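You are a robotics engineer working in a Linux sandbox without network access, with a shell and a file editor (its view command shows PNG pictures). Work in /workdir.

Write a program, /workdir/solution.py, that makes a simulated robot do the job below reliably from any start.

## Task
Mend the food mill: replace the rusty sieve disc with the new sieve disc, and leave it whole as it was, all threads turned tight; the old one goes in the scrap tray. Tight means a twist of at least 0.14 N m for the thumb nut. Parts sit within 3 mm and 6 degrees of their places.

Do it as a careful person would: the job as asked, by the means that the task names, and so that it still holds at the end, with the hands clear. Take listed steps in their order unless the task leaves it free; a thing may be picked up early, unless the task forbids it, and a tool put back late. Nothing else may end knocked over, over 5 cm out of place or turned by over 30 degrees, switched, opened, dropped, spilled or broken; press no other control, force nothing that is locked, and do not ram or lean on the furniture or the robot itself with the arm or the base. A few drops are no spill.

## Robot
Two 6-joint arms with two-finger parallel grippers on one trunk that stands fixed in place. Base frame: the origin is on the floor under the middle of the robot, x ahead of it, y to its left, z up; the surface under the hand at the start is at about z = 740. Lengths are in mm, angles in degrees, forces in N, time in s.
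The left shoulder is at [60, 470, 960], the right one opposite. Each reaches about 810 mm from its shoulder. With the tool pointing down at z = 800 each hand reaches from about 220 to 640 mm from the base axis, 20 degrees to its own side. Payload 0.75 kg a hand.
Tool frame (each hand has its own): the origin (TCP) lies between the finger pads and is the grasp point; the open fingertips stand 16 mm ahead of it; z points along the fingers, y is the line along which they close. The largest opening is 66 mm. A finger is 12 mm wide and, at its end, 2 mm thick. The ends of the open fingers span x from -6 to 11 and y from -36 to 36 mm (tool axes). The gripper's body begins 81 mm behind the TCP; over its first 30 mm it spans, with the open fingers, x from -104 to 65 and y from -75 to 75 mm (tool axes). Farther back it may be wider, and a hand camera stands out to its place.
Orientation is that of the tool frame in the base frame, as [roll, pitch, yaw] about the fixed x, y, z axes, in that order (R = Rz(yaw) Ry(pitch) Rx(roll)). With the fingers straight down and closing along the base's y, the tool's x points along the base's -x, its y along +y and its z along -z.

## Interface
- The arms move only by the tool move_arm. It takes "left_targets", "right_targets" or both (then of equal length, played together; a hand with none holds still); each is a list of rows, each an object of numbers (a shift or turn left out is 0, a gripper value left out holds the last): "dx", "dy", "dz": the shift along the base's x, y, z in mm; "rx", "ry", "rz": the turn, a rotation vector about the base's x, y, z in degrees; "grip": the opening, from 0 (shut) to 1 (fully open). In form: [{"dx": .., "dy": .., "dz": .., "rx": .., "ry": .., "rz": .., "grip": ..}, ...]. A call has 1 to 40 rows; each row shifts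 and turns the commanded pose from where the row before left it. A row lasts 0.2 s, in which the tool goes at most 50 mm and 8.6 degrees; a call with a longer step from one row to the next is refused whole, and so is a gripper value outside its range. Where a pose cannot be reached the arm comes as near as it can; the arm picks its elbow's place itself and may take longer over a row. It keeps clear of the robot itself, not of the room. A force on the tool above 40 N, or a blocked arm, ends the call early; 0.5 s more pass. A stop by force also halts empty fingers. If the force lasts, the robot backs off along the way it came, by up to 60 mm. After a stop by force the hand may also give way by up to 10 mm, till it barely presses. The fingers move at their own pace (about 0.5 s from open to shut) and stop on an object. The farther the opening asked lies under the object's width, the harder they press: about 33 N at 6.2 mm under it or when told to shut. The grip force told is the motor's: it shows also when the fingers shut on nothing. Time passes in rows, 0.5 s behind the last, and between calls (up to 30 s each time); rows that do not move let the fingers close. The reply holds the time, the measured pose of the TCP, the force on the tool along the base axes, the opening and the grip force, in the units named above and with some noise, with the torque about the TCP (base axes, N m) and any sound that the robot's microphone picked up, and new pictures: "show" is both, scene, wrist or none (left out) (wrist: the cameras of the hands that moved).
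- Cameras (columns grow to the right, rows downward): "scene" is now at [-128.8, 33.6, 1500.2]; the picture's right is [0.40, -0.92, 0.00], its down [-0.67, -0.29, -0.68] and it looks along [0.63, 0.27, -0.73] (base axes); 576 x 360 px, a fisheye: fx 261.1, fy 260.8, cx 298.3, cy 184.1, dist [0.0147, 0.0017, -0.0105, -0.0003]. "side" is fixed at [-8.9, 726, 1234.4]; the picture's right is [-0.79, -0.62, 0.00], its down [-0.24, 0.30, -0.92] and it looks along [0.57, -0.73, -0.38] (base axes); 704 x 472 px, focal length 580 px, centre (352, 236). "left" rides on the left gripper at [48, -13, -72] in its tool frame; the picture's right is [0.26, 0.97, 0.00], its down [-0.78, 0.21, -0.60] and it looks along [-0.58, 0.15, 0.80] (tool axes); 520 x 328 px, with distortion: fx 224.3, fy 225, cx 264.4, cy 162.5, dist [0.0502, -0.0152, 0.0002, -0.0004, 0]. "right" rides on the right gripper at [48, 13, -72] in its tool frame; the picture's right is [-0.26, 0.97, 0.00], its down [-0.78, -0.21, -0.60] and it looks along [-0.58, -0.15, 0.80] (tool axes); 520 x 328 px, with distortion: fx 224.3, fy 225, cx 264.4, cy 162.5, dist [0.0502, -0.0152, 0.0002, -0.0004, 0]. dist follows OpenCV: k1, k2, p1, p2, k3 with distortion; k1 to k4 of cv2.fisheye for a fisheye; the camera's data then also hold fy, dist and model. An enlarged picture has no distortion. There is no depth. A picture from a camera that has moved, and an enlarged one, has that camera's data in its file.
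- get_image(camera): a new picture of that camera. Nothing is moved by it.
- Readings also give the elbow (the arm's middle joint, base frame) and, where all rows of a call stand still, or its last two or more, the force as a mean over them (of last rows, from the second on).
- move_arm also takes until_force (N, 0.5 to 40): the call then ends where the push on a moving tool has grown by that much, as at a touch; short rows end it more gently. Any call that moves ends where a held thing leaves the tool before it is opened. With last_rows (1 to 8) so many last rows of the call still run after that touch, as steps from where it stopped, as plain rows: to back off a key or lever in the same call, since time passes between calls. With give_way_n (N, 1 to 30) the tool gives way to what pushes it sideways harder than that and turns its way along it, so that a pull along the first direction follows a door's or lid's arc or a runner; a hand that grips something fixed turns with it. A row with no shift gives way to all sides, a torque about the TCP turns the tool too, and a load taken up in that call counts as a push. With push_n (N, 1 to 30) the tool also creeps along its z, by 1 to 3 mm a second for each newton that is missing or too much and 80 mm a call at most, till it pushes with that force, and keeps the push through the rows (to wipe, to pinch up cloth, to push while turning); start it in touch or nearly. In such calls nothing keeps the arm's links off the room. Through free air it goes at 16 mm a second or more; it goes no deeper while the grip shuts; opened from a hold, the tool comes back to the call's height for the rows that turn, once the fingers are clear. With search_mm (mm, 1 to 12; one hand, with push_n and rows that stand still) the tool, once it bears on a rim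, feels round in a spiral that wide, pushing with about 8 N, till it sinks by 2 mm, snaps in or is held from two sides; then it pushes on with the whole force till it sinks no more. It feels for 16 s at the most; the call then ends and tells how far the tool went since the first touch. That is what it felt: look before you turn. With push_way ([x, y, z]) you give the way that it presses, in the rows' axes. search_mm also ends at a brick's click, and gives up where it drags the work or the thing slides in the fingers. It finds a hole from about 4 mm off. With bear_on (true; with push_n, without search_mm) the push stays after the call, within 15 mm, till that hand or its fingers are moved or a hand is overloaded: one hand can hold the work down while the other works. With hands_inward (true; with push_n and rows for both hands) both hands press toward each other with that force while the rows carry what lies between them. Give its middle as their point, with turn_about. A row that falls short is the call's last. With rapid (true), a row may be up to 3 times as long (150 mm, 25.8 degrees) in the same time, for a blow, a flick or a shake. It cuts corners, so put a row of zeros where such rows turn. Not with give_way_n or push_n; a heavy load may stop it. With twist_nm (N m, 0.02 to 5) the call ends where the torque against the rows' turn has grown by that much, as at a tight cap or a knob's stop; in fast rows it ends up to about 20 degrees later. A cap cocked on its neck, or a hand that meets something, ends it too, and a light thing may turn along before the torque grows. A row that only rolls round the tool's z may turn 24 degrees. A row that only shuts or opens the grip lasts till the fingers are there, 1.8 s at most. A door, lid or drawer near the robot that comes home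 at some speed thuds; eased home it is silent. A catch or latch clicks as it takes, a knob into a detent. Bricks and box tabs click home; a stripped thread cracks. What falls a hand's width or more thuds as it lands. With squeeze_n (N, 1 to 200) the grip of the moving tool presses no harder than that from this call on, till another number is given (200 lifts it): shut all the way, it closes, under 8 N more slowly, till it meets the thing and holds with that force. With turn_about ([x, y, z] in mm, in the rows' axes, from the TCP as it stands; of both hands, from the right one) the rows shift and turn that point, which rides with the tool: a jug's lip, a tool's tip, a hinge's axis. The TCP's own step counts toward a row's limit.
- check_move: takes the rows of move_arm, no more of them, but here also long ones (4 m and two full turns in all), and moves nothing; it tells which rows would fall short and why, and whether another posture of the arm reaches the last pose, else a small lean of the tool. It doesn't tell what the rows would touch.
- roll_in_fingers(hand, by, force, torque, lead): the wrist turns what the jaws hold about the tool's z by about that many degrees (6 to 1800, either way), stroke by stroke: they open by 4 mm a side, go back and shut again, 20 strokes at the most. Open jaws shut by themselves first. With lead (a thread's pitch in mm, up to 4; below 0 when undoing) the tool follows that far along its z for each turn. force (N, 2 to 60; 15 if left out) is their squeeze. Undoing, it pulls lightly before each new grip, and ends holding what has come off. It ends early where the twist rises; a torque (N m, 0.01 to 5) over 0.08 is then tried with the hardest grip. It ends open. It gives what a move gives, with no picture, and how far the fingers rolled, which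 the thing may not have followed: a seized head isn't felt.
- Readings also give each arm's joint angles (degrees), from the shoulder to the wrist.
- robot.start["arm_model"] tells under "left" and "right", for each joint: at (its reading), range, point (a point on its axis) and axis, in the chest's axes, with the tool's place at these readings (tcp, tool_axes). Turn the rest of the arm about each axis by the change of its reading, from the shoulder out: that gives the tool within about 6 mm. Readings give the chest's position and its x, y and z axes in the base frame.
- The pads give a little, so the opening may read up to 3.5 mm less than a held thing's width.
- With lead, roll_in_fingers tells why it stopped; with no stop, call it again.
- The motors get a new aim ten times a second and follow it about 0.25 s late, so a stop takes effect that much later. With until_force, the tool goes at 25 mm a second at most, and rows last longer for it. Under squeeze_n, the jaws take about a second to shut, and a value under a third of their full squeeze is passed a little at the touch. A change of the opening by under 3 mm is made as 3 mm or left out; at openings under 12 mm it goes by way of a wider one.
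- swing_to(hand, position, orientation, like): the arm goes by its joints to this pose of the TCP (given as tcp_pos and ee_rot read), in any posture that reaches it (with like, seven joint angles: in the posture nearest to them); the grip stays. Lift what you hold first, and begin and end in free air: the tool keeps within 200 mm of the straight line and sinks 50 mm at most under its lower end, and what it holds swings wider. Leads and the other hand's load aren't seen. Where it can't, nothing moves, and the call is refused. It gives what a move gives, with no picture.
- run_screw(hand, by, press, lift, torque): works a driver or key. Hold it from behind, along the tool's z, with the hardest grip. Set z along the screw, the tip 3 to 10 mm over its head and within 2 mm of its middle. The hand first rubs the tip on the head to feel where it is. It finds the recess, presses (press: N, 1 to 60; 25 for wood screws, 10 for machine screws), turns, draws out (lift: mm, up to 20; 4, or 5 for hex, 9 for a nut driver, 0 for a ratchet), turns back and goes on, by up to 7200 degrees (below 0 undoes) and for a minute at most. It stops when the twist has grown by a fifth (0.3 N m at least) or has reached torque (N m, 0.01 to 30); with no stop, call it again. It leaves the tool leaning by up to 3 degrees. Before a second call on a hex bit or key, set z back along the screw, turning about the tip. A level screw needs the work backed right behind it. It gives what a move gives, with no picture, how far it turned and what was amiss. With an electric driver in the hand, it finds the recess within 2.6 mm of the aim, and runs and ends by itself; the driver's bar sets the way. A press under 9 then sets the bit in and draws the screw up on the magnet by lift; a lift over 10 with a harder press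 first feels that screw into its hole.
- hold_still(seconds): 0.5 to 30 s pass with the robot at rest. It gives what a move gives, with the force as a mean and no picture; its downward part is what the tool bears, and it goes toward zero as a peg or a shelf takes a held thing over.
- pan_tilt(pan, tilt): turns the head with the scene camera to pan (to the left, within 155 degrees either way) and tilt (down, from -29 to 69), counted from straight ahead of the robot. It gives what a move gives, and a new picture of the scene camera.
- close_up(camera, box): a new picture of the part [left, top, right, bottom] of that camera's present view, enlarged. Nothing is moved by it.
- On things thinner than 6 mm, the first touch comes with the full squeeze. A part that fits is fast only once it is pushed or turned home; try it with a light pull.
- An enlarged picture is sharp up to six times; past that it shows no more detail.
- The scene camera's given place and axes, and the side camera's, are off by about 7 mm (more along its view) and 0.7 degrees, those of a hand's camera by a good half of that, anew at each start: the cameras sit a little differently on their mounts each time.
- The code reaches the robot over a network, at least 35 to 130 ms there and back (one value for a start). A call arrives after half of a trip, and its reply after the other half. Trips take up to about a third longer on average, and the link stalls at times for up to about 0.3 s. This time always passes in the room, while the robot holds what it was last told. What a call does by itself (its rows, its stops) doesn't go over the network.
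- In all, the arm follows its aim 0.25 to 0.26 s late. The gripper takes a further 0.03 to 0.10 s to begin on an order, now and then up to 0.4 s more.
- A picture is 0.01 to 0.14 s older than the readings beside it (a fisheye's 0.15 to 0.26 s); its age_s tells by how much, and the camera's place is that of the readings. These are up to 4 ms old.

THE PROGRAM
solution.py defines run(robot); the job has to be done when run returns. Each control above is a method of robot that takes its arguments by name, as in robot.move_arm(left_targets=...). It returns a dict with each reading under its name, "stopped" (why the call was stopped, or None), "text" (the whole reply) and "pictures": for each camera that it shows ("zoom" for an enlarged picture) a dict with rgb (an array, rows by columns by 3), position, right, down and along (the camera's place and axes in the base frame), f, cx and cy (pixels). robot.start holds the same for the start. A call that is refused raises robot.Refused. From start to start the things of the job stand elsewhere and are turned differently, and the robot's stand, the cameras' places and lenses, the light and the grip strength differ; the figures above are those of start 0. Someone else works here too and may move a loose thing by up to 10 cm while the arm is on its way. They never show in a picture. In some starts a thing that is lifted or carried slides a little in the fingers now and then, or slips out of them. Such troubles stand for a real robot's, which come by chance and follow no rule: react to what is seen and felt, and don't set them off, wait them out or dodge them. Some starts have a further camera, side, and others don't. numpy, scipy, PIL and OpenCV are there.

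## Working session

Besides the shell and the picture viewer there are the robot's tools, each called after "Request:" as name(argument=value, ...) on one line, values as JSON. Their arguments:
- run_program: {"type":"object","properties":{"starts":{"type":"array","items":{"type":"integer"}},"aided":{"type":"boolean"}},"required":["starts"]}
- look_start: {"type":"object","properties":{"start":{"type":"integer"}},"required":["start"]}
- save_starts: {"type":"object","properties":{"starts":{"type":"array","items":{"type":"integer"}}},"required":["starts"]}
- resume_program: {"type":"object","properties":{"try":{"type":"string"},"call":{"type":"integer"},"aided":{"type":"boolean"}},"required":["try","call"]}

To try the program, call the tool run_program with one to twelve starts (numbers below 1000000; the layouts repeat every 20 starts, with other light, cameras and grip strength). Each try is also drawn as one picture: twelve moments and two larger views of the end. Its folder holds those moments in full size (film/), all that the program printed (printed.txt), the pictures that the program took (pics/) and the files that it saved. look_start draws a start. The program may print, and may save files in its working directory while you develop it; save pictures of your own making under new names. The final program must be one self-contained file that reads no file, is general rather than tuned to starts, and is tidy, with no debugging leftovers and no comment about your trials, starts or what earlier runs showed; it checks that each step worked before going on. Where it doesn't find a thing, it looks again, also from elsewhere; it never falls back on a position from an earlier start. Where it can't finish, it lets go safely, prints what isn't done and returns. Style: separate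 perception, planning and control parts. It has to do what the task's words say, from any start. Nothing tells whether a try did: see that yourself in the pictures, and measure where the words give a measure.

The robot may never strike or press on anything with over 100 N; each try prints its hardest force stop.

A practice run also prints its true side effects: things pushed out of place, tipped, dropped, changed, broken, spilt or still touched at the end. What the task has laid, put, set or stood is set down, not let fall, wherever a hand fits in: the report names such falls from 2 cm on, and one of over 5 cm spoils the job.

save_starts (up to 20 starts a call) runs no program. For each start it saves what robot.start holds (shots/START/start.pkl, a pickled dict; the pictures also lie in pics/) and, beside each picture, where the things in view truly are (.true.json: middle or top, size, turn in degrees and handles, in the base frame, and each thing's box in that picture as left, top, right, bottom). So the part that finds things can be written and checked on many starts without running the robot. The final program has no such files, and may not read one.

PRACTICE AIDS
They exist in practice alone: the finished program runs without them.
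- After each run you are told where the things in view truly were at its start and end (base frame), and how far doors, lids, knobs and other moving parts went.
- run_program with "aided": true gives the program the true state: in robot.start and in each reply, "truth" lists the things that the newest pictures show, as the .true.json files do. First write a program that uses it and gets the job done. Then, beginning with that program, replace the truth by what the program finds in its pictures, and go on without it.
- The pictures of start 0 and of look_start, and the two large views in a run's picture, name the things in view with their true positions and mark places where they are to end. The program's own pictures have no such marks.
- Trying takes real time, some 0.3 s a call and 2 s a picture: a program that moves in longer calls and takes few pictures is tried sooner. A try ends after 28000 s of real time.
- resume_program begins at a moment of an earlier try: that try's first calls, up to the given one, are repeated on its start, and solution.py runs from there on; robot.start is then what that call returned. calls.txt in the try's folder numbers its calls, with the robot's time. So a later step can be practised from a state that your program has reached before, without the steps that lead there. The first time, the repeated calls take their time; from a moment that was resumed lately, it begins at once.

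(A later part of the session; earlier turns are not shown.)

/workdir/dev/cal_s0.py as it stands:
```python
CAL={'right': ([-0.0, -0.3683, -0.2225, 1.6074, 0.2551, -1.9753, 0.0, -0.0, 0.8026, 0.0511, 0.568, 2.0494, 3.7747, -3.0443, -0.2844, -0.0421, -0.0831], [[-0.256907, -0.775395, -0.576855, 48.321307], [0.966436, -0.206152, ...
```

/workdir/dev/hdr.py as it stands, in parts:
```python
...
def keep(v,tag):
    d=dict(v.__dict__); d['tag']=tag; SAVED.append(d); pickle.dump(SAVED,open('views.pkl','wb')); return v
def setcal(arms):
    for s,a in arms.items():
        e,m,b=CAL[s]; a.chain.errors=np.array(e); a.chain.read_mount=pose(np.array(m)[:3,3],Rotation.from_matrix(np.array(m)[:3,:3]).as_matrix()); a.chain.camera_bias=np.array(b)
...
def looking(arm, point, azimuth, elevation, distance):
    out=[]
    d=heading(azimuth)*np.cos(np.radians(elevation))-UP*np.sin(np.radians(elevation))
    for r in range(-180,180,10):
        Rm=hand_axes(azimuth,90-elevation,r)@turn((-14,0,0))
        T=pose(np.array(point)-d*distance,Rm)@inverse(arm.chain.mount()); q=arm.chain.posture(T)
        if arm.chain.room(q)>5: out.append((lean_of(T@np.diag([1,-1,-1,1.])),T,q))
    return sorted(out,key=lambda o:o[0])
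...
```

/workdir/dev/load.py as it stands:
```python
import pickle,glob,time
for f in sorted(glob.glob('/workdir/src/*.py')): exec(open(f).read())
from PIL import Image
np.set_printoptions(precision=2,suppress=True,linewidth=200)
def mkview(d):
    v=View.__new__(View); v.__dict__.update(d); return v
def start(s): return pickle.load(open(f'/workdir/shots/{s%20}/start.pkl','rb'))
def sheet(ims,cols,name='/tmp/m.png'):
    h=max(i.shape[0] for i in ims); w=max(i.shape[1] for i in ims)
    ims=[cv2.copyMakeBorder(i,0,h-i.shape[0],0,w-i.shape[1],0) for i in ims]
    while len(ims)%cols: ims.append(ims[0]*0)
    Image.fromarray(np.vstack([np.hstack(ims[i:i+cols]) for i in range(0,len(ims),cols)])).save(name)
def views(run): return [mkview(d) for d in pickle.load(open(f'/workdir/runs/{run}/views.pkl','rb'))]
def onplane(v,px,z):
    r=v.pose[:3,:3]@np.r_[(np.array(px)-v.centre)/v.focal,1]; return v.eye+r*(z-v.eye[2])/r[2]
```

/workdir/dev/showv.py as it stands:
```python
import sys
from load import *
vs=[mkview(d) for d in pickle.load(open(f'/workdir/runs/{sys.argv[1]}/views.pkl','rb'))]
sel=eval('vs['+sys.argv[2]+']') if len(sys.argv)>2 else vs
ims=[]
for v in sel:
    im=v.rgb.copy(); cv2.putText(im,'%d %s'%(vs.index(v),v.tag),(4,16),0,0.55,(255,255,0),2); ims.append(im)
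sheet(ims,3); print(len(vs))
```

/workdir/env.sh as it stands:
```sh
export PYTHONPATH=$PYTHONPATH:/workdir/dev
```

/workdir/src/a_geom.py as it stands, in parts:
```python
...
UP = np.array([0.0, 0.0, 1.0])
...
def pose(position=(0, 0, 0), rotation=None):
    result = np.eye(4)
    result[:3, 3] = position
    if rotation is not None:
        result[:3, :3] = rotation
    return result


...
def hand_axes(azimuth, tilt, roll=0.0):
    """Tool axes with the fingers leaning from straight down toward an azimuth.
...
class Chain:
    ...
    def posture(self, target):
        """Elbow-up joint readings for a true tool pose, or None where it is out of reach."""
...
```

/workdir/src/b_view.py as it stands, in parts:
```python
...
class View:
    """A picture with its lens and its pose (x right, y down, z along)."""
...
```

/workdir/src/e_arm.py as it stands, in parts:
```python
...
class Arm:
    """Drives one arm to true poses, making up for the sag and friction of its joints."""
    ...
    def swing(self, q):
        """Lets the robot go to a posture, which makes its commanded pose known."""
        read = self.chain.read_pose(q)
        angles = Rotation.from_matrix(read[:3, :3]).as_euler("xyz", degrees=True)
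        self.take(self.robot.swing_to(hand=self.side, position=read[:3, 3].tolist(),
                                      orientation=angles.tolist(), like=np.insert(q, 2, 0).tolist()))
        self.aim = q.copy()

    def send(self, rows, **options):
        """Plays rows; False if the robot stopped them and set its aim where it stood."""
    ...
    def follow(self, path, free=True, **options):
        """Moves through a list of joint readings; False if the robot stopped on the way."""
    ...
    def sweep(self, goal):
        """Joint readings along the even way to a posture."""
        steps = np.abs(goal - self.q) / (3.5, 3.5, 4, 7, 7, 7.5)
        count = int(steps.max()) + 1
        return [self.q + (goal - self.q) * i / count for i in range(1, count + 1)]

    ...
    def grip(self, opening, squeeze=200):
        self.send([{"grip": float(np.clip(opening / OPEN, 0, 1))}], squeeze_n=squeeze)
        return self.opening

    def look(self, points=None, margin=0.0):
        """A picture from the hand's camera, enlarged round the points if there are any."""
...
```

View /tmp/m16.png

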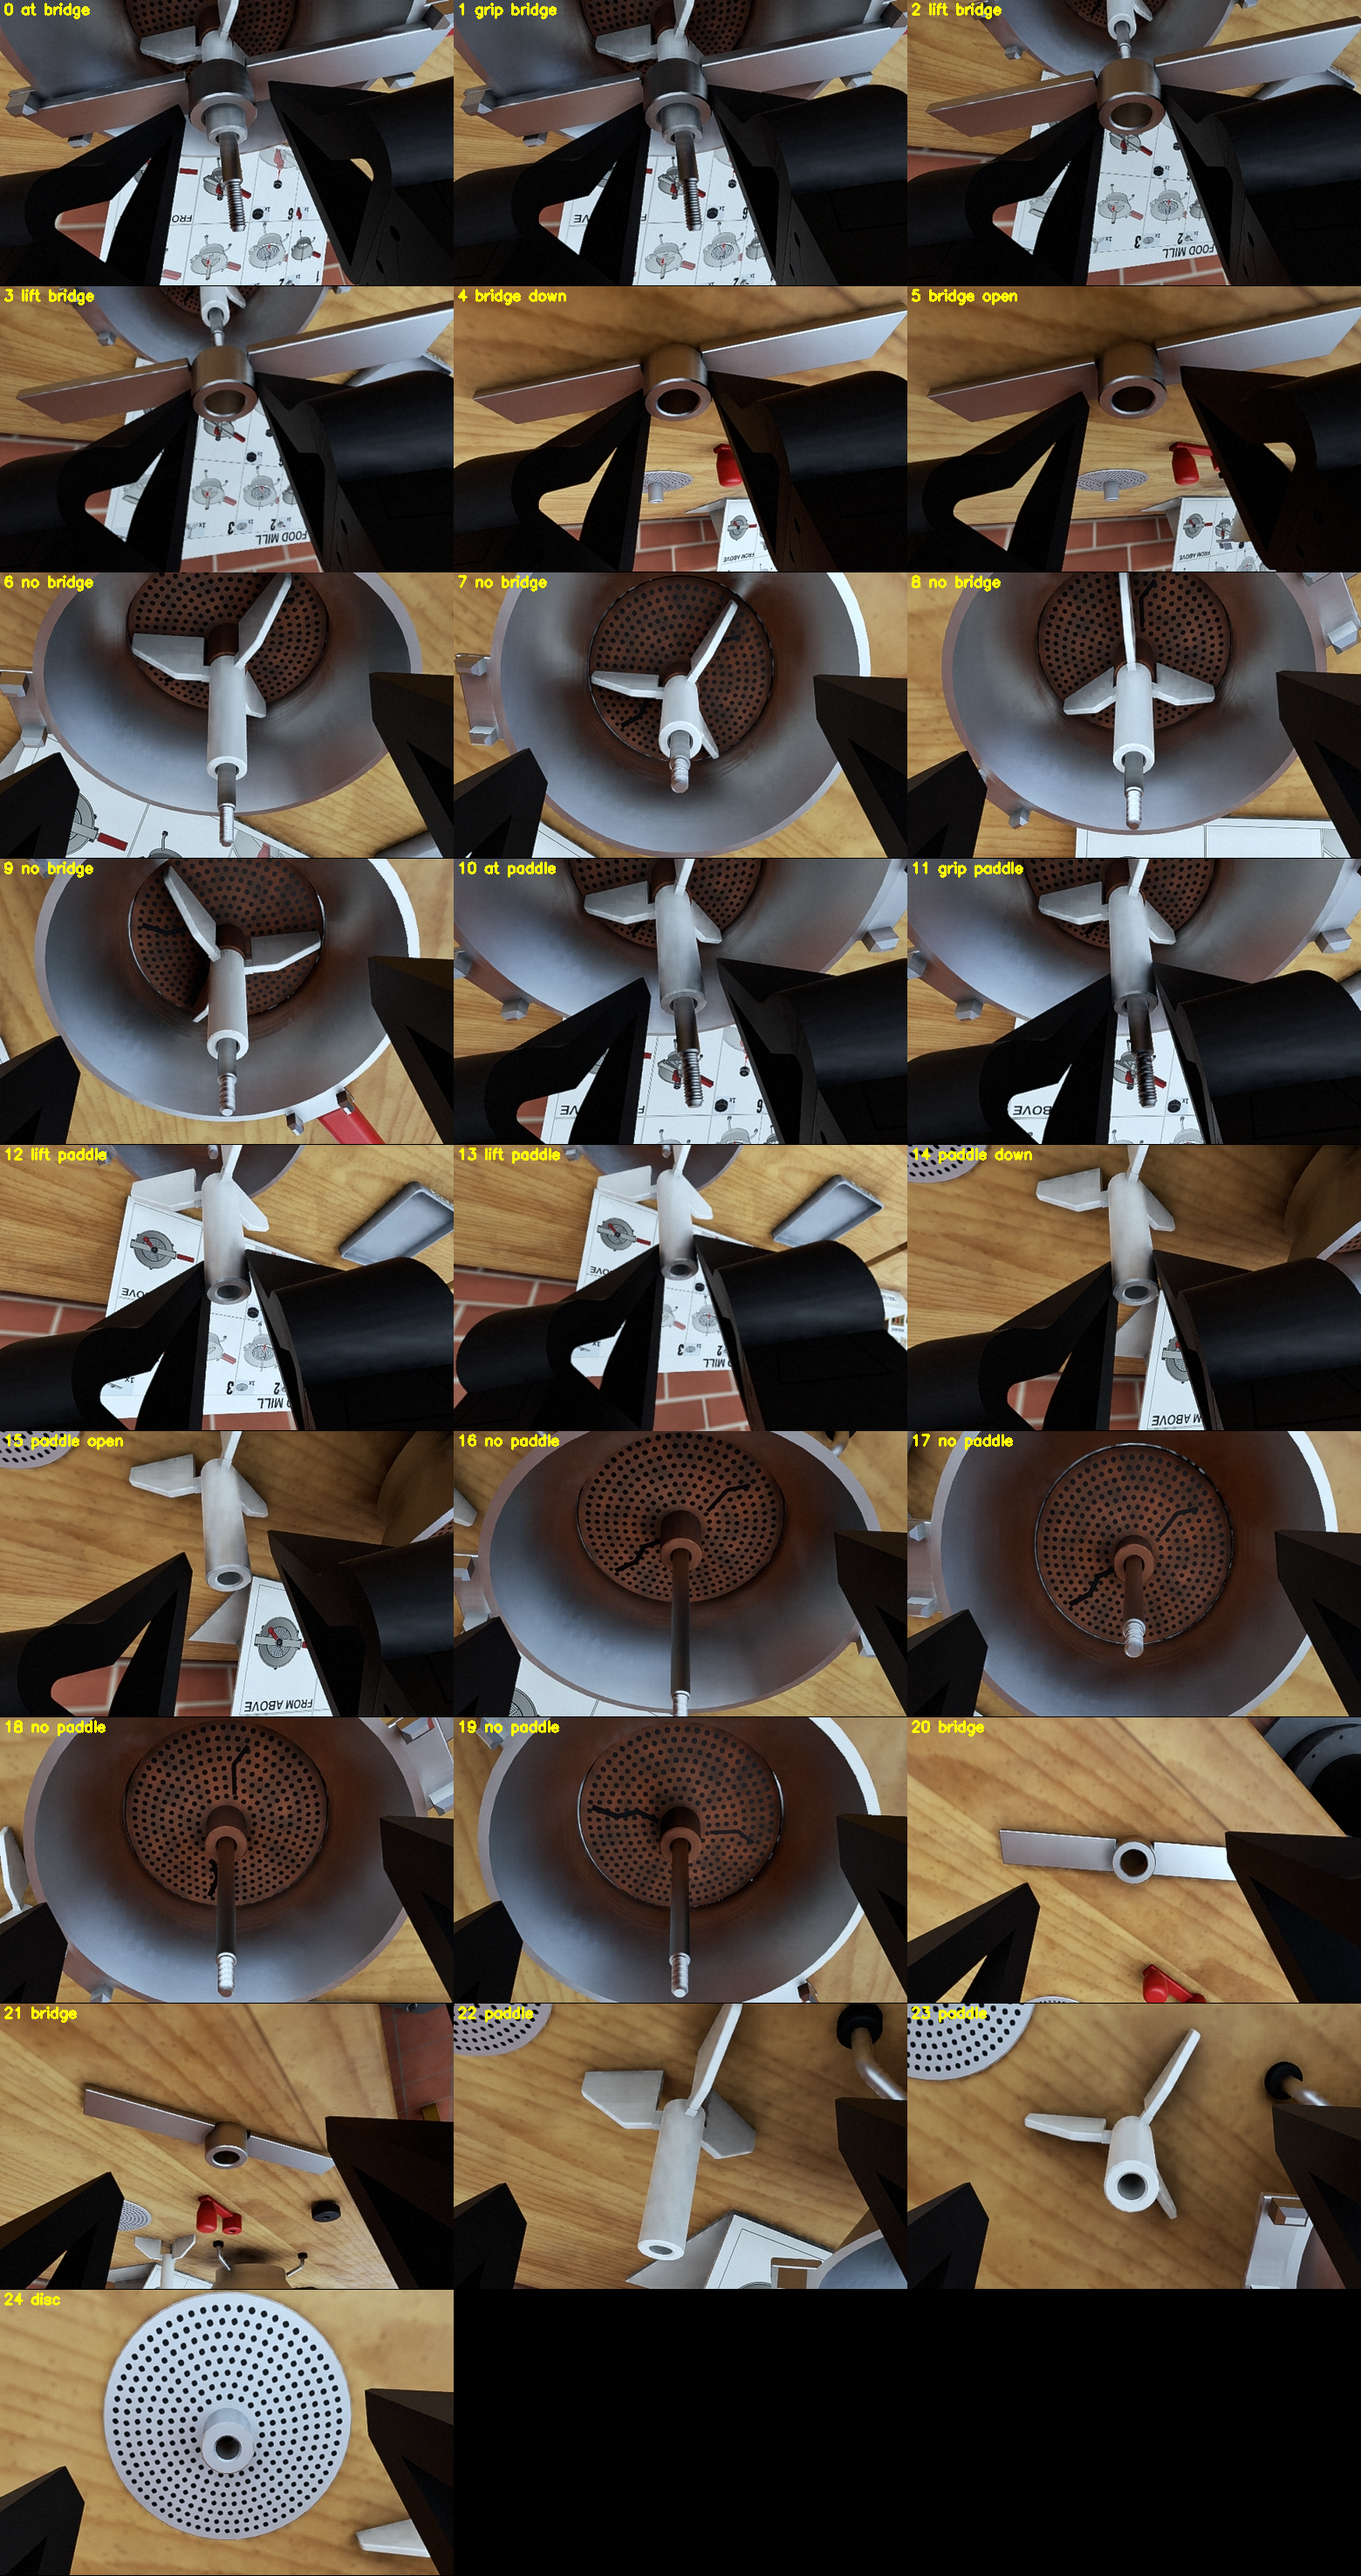

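View /tmp/m15.png

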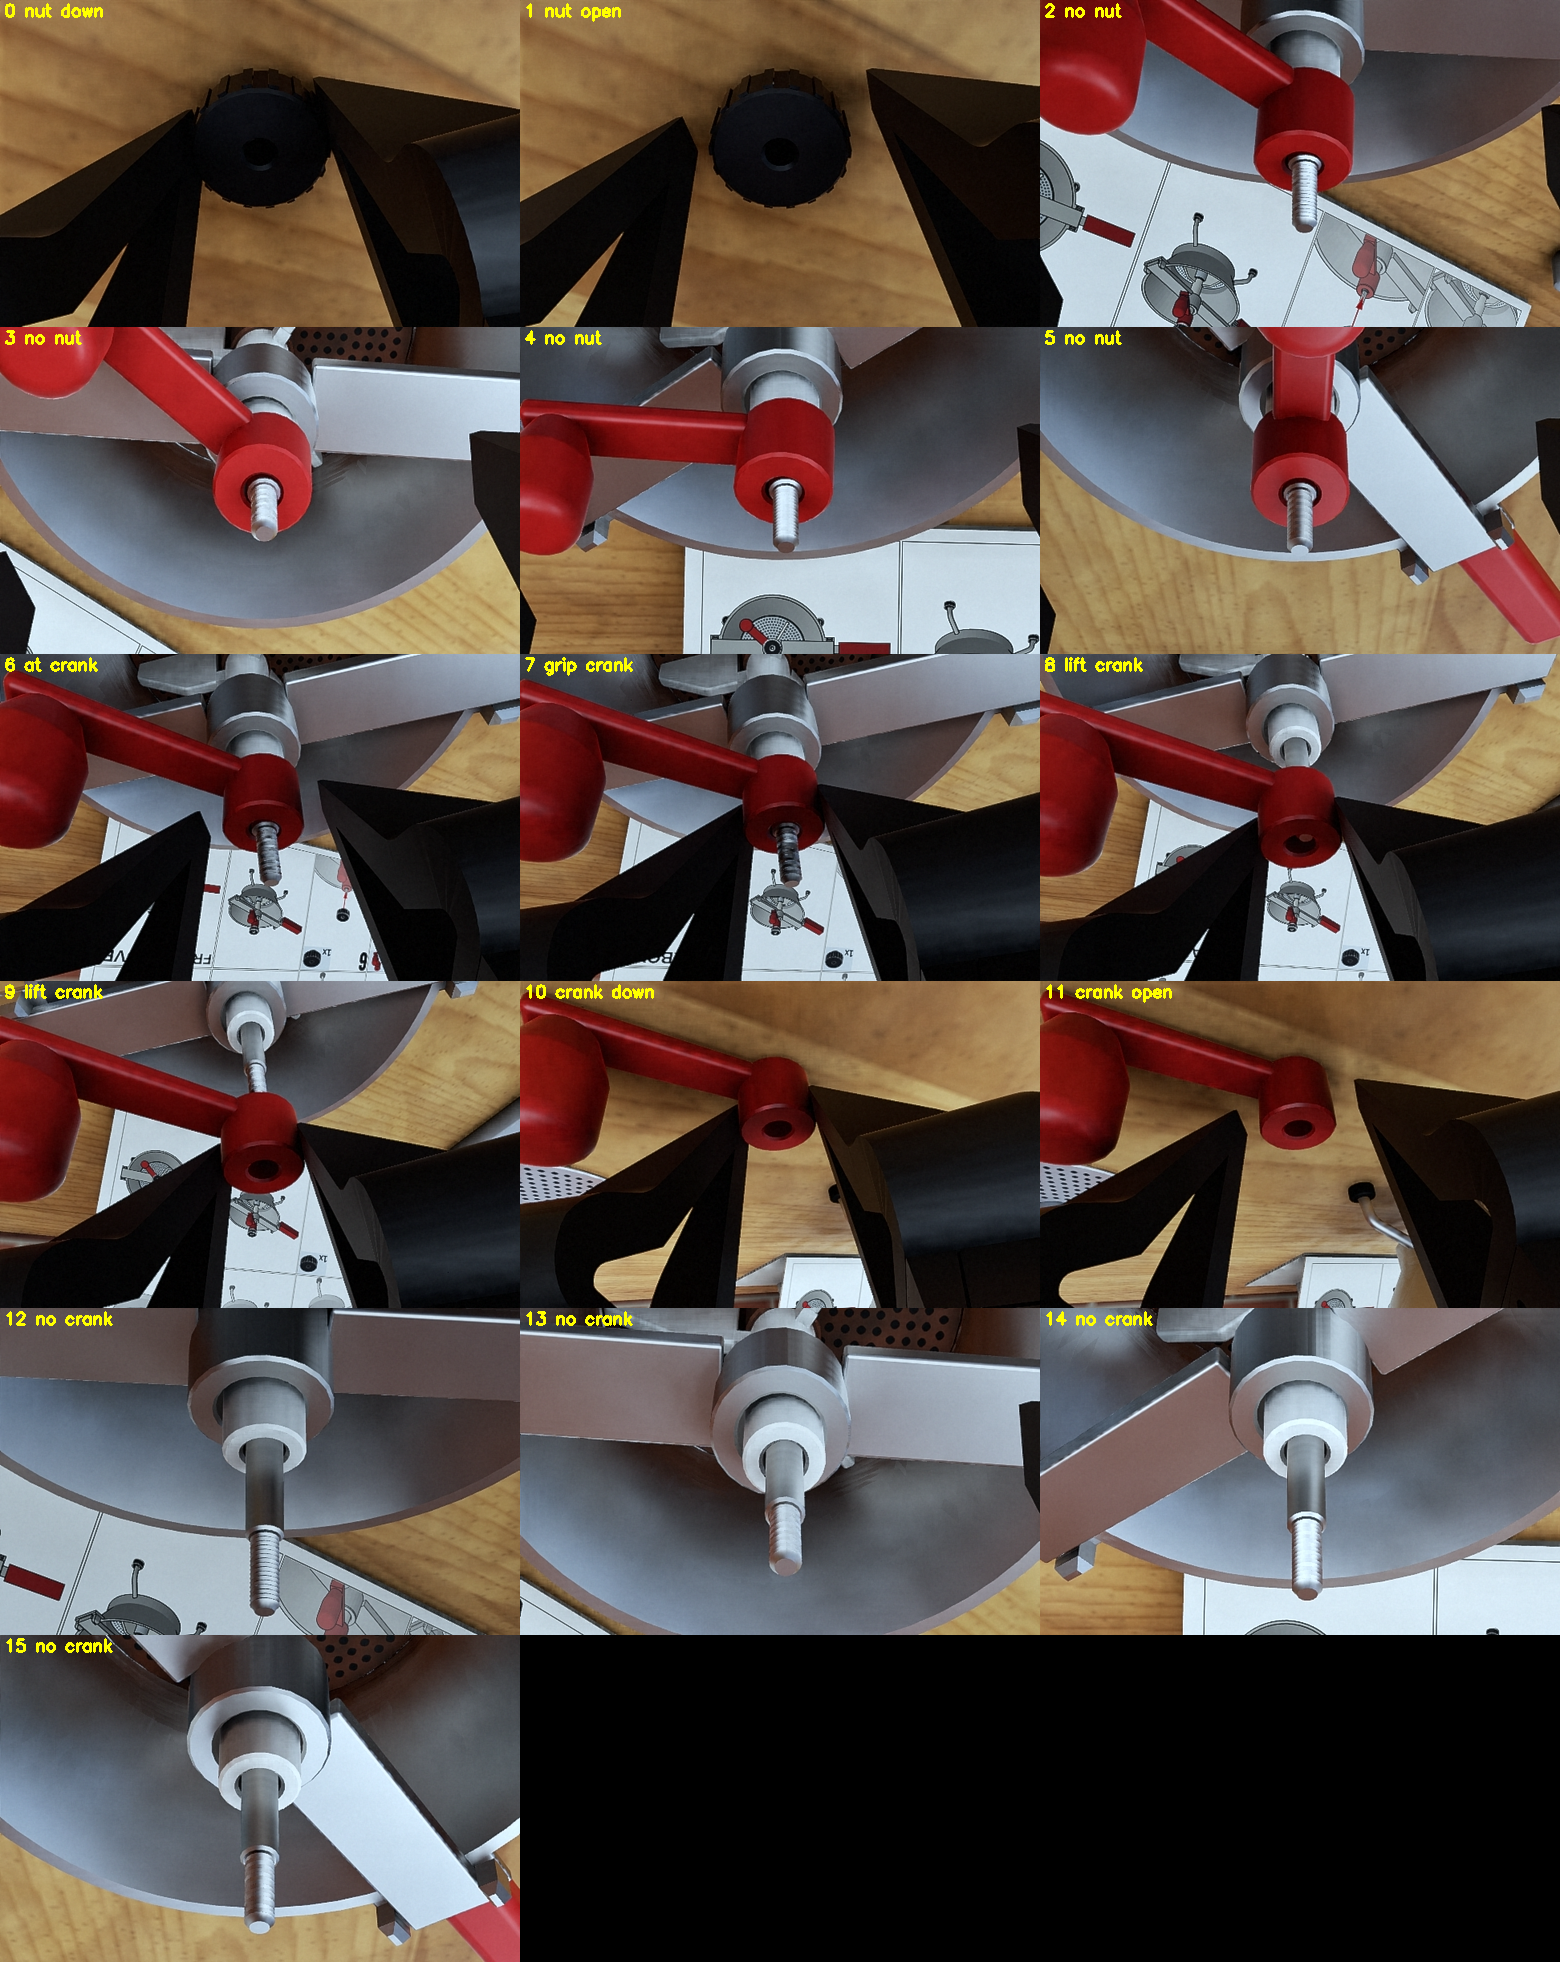

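View /tmp/m17.png

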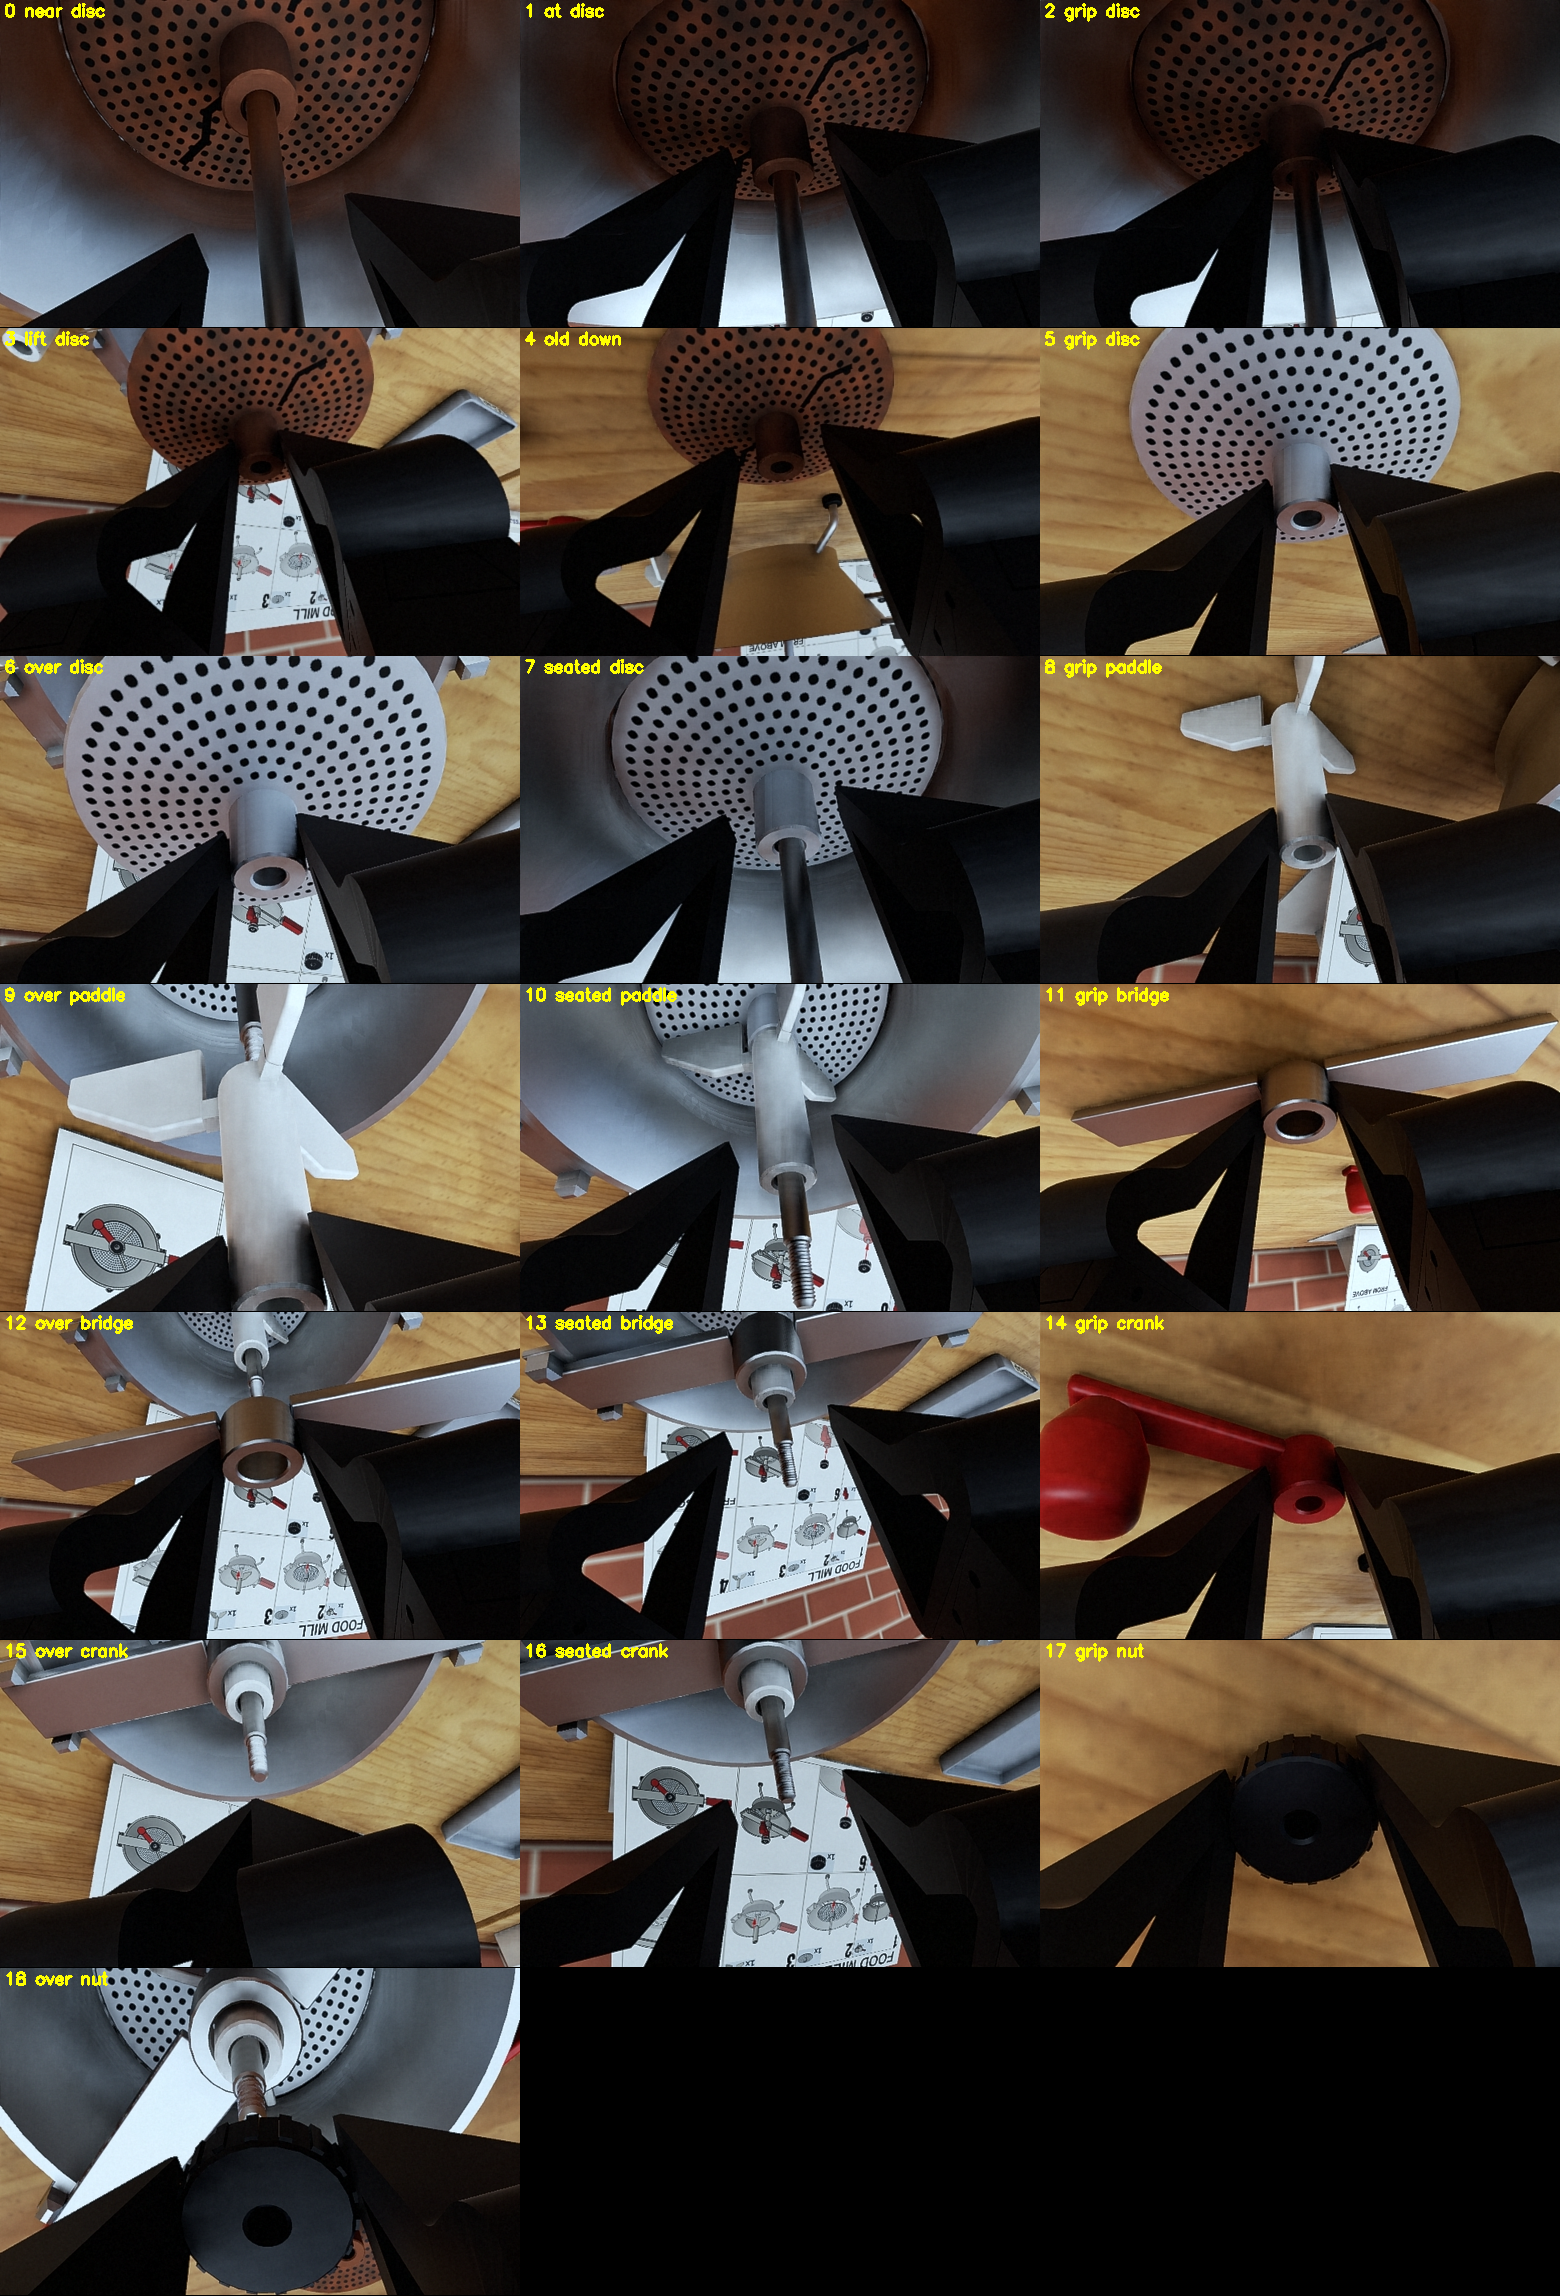

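```bash
cd /workdir && . env.sh && python3 - <<'E'
from load import *
d=pickle.load(open('dev/mv0.pkl','rb'))
print(type(d),len(d))
vs=[mkview(x) for x in d]
sheet([v.rgb for v in vs[:12]],3)
for v in vs: print(v.eye,v.focal,v.opening)
E
cat dev/stiff.py; grep -n press -A12 runs/014_start0/log.txt | head -70
```

```text
<class 'list'> 18
[ 317.56 -204.5  1084.09] [462.2 462.2] 66.0
[ 317.56 -204.5  1084.09] [1020. 1020.] 66.0
[ 300.25  -84.03 1091.48] [448.5 448.5] 66.0
[ 300.25  -84.03 1091.48] [978.9 978.9] 66.0
[ 365.74  -23.1  1108.04] [438.1 438.1] 66.0
[ 365.74  -23.1  1108.04] [935.3 935.3] 66.0
[ 434.83 -274.08 1083.25] [463.2 463.2] 66.0
[ 434.83 -274.08 1083.25] [1023.4 1023.4] 66.0
[ 514.13 -202.99 1104.65] [440.6 440.6] 66.0
[ 514.13 -202.99 1104.65] [943.9 943.9] 66.0
[ 395.08 -143.51 1102.76] [419.2 419.2] 66.0
[ 395.08 -143.51 1102.76] [881.7 881.7] 66.0
[ 447.81  -99.47 1116.34] [419. 419.] 66.0
[ 447.81  -99.46 1116.24] [861. 861.] 66.0
[ 377.09 -338.52 1050.94] [503.3 503.3] 66.0
[ 377.1  -338.52 1050.94] [1155.3 1155.3] 66.0
[ 198.79 -152.9  1042.45] [505. 505.] 66.0
[ 198.79 -152.9  1042.55] [1164.1 1164.1] 66.0
from load import *
rows=[]
for s in (0,1,2):
  rec=pickle.load(open(f'runs/010_start{s}/o.pkl','rb'))
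  for side in ('left','right'):
    ch=Chain(start(s),side)
    for x in rec:
        if x[0]!=side: continue
        t,p,a=ch.forward(x[4]); w=carry(t,(0,0,-200))
        tau=np.r_[np.cross(a,w-p)[:3]@x[5]/1000,a[3:]@x[6]]
        lev=-np.cross(a,carry(t,(0,0,-120))-p)[:,2]/500
        rows.append((x[4]-x[3],tau,lev,np.sign(x[4]-x[2])*(abs(x[4]-x[2])>.5),s*2+(side=='left')))
lag,tau,lev,sg,grp=[np.array([r[i] for r in rows]) for i in range(5)]
for j in range(6):
  for g in range(6):
    m=(sg[:,j]!=0)&(grp==g)
    A=np.c_[sg[m,j],np.ones(m.sum())]
    c=np.linalg.lstsq(A,tau[m,j],rcond=None)[0]
    print(j,g,'fric, const',c.round(3),'res %.3f'%np.std(tau[m,j]-A@c),'corr with lag %.2f'%np.corrcoef(tau[m,j]-A@c,lag[m,j]-A@np.linalg.lstsq(A,lag[m,j],rcond=None)[0])[0,1])
4:   press 0 [464.08 -79.06 903.99] [4.1 3.6 2.8] [-0.02  0.22 -0.03] [ 0.01  1.6   0.2  -0.08  0.22  0.2 ]
5:   press 1 [464.06 -79.07 904.  ] [3.1 2.1 6. ] [-0.05  0.31  0.05] [ 0.01  1.55 -0.1  -0.06  0.55  0.19]
6:   press 2 [464.08 -79.16 903.99] [4.4 4.9 8.4] [-0.1   0.3   0.08] [ 0.01  1.14  0.29 -0.07  0.25  0.18]
7:   press 3 [464.16 -79.08 903.87] [3.4 2.1 8.8] [-0.07  0.42  0.08] [ 0.01  1.09  0.02 -0.07  0.51  0.17]
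8:   press 4 [464.2  -79.04 903.9 ] [ 1.  -0.1 10.1] [-0.14  0.36  0.08] [ 0.    1.03 -0.24 -0.05  0.79  0.06]
9-     [464.08 -78.46 903.93] 1.0624688522103156 [-5.7 -4.6  0.9] [ 0.   -0.04 -0.18] 28.2 None
10-     [464.48 -78.43 904.01] 1.266074885509056 [3.1 3.1 9.9] [-0.09  0.22 -0.27] 27.9 None
11-     [464.38 -78.32 904.01] 1.4351782129187143 [-0.3  0.3  6.8] [ 0.07  0.11 -0.24] 27.9 None
12-     [464.38 -78.33 904.01] 1.0672590429833946 [2.1 2.3 8.4] [ 0.    0.3  -0.17] 27.9 None
13-     [464.29 -78.33 904.  ] 0.87021001951112 [-1.4 -0.8  6.8] [ 0.05  0.22 -0.16] 27.9 None
14-     [464.21 -78.39 904.  ] 0.7370181819809858 [1.4 0.3 7.4] [ 0.03  0.2  -0.12] 27.9 None
15-     [464.21 -78.39 904.  ] 0.7395606779891466 [-0.6  0.2  6.3] [ 0.06  0.2  -0.03] 27.9 None
16-     [464.11 -78.39 904.09] 0.5403233615029706 [-0.8 -0.2  7.3] [ 0.1   0.19 -0.01] 27.9 None
17-    T food mill bowl [439.0, -47.0, 821.0] -49.0 0
18-    T mill crank [467.0, -113.0, 883.0] -88.0 3
19-    T thumb nut [467.0, -84.0, 894.0] -15.0 0
20-    T food mill bowl [439.0, -46.0, 821.0] -48.0 0
```

View /tmp/m.png

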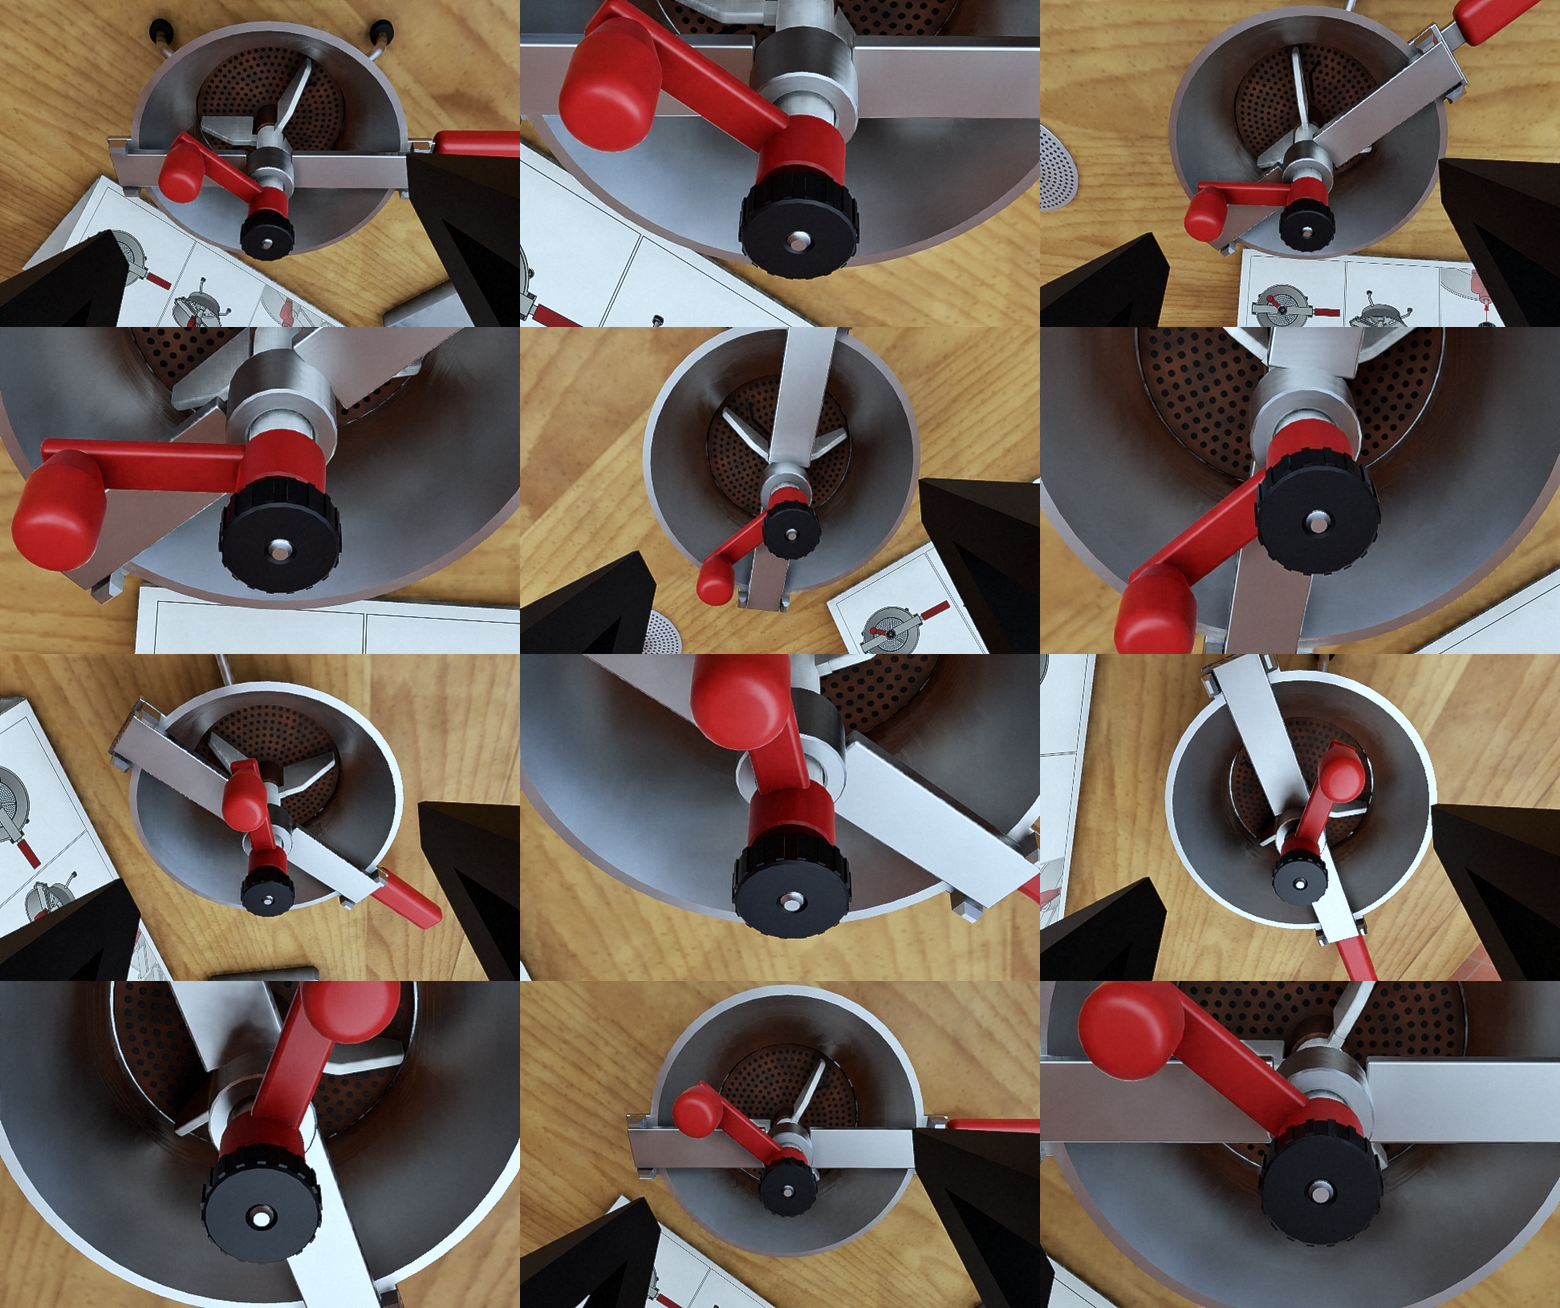

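```bash
cd /workdir && . env.sh && cat > dev/exp13.py <<'E'
def run(robot):
    arms={s:Arm(robot,s) for s in('right','left')}; setcal(arms)
    L,R=arms['left'],arms['right']
    for a,sg in ((L,1),(R,-1)): a.swing(a.chain.posture(pose((300,sg*430,1050),hand_axes(0,0))))
    r=robot.pan_tilt(pan=0,tilt=52); keep(View(r['pictures']['scene']),'scene')
    keep(View(robot.close_up(camera='scene',box=[140,90,450,280])['pictures']['zoom']),'scene')
    c=np.array([464.4,-78.7,850])
    for az,el,d in ((-55,22,330),(-80,15,330),(-30,30,300),(-55,8,330)):
        o=looking(L,c,az,el,d)
        if o: L.follow(L.sweep(o[0][2])); keep(L.look([c-40*UP],125),'watch'); keep(L.look([c+30*UP],45),'watch')
    L.follow(L.sweep(L.chain.posture(pose((300,430,1050),hand_axes(0,0)))))
    R.follow(R.sweep(R.chain.posture(pose((400,-330,900),hand_axes(20,0)))))
    for w in (66,50,36,22,10):
        R.grip(w); R.send([{}]*2); keep(R.look(),'own %d'%w)
    R.grip(30)
    p=np.array([330,-40,1000.])
    R.follow(R.sweep(R.chain.posture(pose((400,-330,1000),hand_axes(20,0)))))
    R.follow(R.sweep(R.chain.posture(pose(p,hand_axes(60,0)))))
    o=looking(L,p+70*UP,-80,5,360); L.follow(L.sweep(o[0][2]))
    for r in (-135,-90,-45,0,45,90,135):
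        R.follow(R.sweep(R.chain.posture(pose(p,hand_axes(100,0,r)))))
        v=L.look([p+80*UP],125); v.other=R.tool; v.other_opening=R.opening; keep(v,'hand %d'%r)
E
cat src/a_geom.py src/b_view.py src/e_arm.py dev/hdr.py dev/cal_s0.py dev/exp13.py > solution.py
```

```text
(no output)
```

Request:
run_program(starts=[0])

```text
start 0: the program ran to its end; ended at 73 s after 48 calls; force stops 0; side effects: none; picture: runs/019_start0/film.png
truly, at the start (base frame, mm): food mill bowl middle [439.0, -46.0, 821.0], turned -48.0 degrees; sieve disc middle [534.0, -342.0, 753.0], turned 177.0 degrees; mill paddle middle [475.0, -92.0, 821.0], turned -48.0 degrees; mill bridge middle [467.0, -83.0, 843.0], turned -48.0 degrees; mill crank middle [468.0, -112.0, 883.0], turned -88.0 degrees; thumb nut middle [467.0, -83.0, 894.0], turned -48.0 degrees; rusty sieve disc middle [467.0, -83.0, 786.0], turned -48.0 degrees; scrap tray top [525.0, 295.0, 744.0], turned -90.0 degrees
truly, at the end (base frame, mm): food mill bowl middle [439.0, -46.0, 821.0], turned -48.0 degrees; sieve disc middle [534.0, -342.0, 753.0], turned 177.0 degrees; mill paddle middle [475.0, -92.0, 821.0], turned -48.0 degrees; mill bridge middle [467.0, -83.0, 843.0], turned -48.0 degrees; mill crank middle [468.0, -112.0, 883.0], turned -88.0 degrees; thumb nut middle [467.0, -83.0, 894.0], turned -48.0 degrees; rusty sieve disc middle [467.0, -83.0, 786.0], turned -48.0 degrees; scrap tray top [525.0, 295.0, 744.0], turned -90.0 degrees; leaflet middle [734.0, 58.0, 873.0], turned -93.0 degrees; scrap tray middle [525.0, 295.0, 752.0], turned -90.0 degrees
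```

```bash
cd /workdir && . env.sh && python3 dev/showv.py 019_start0
```

```text
20
```

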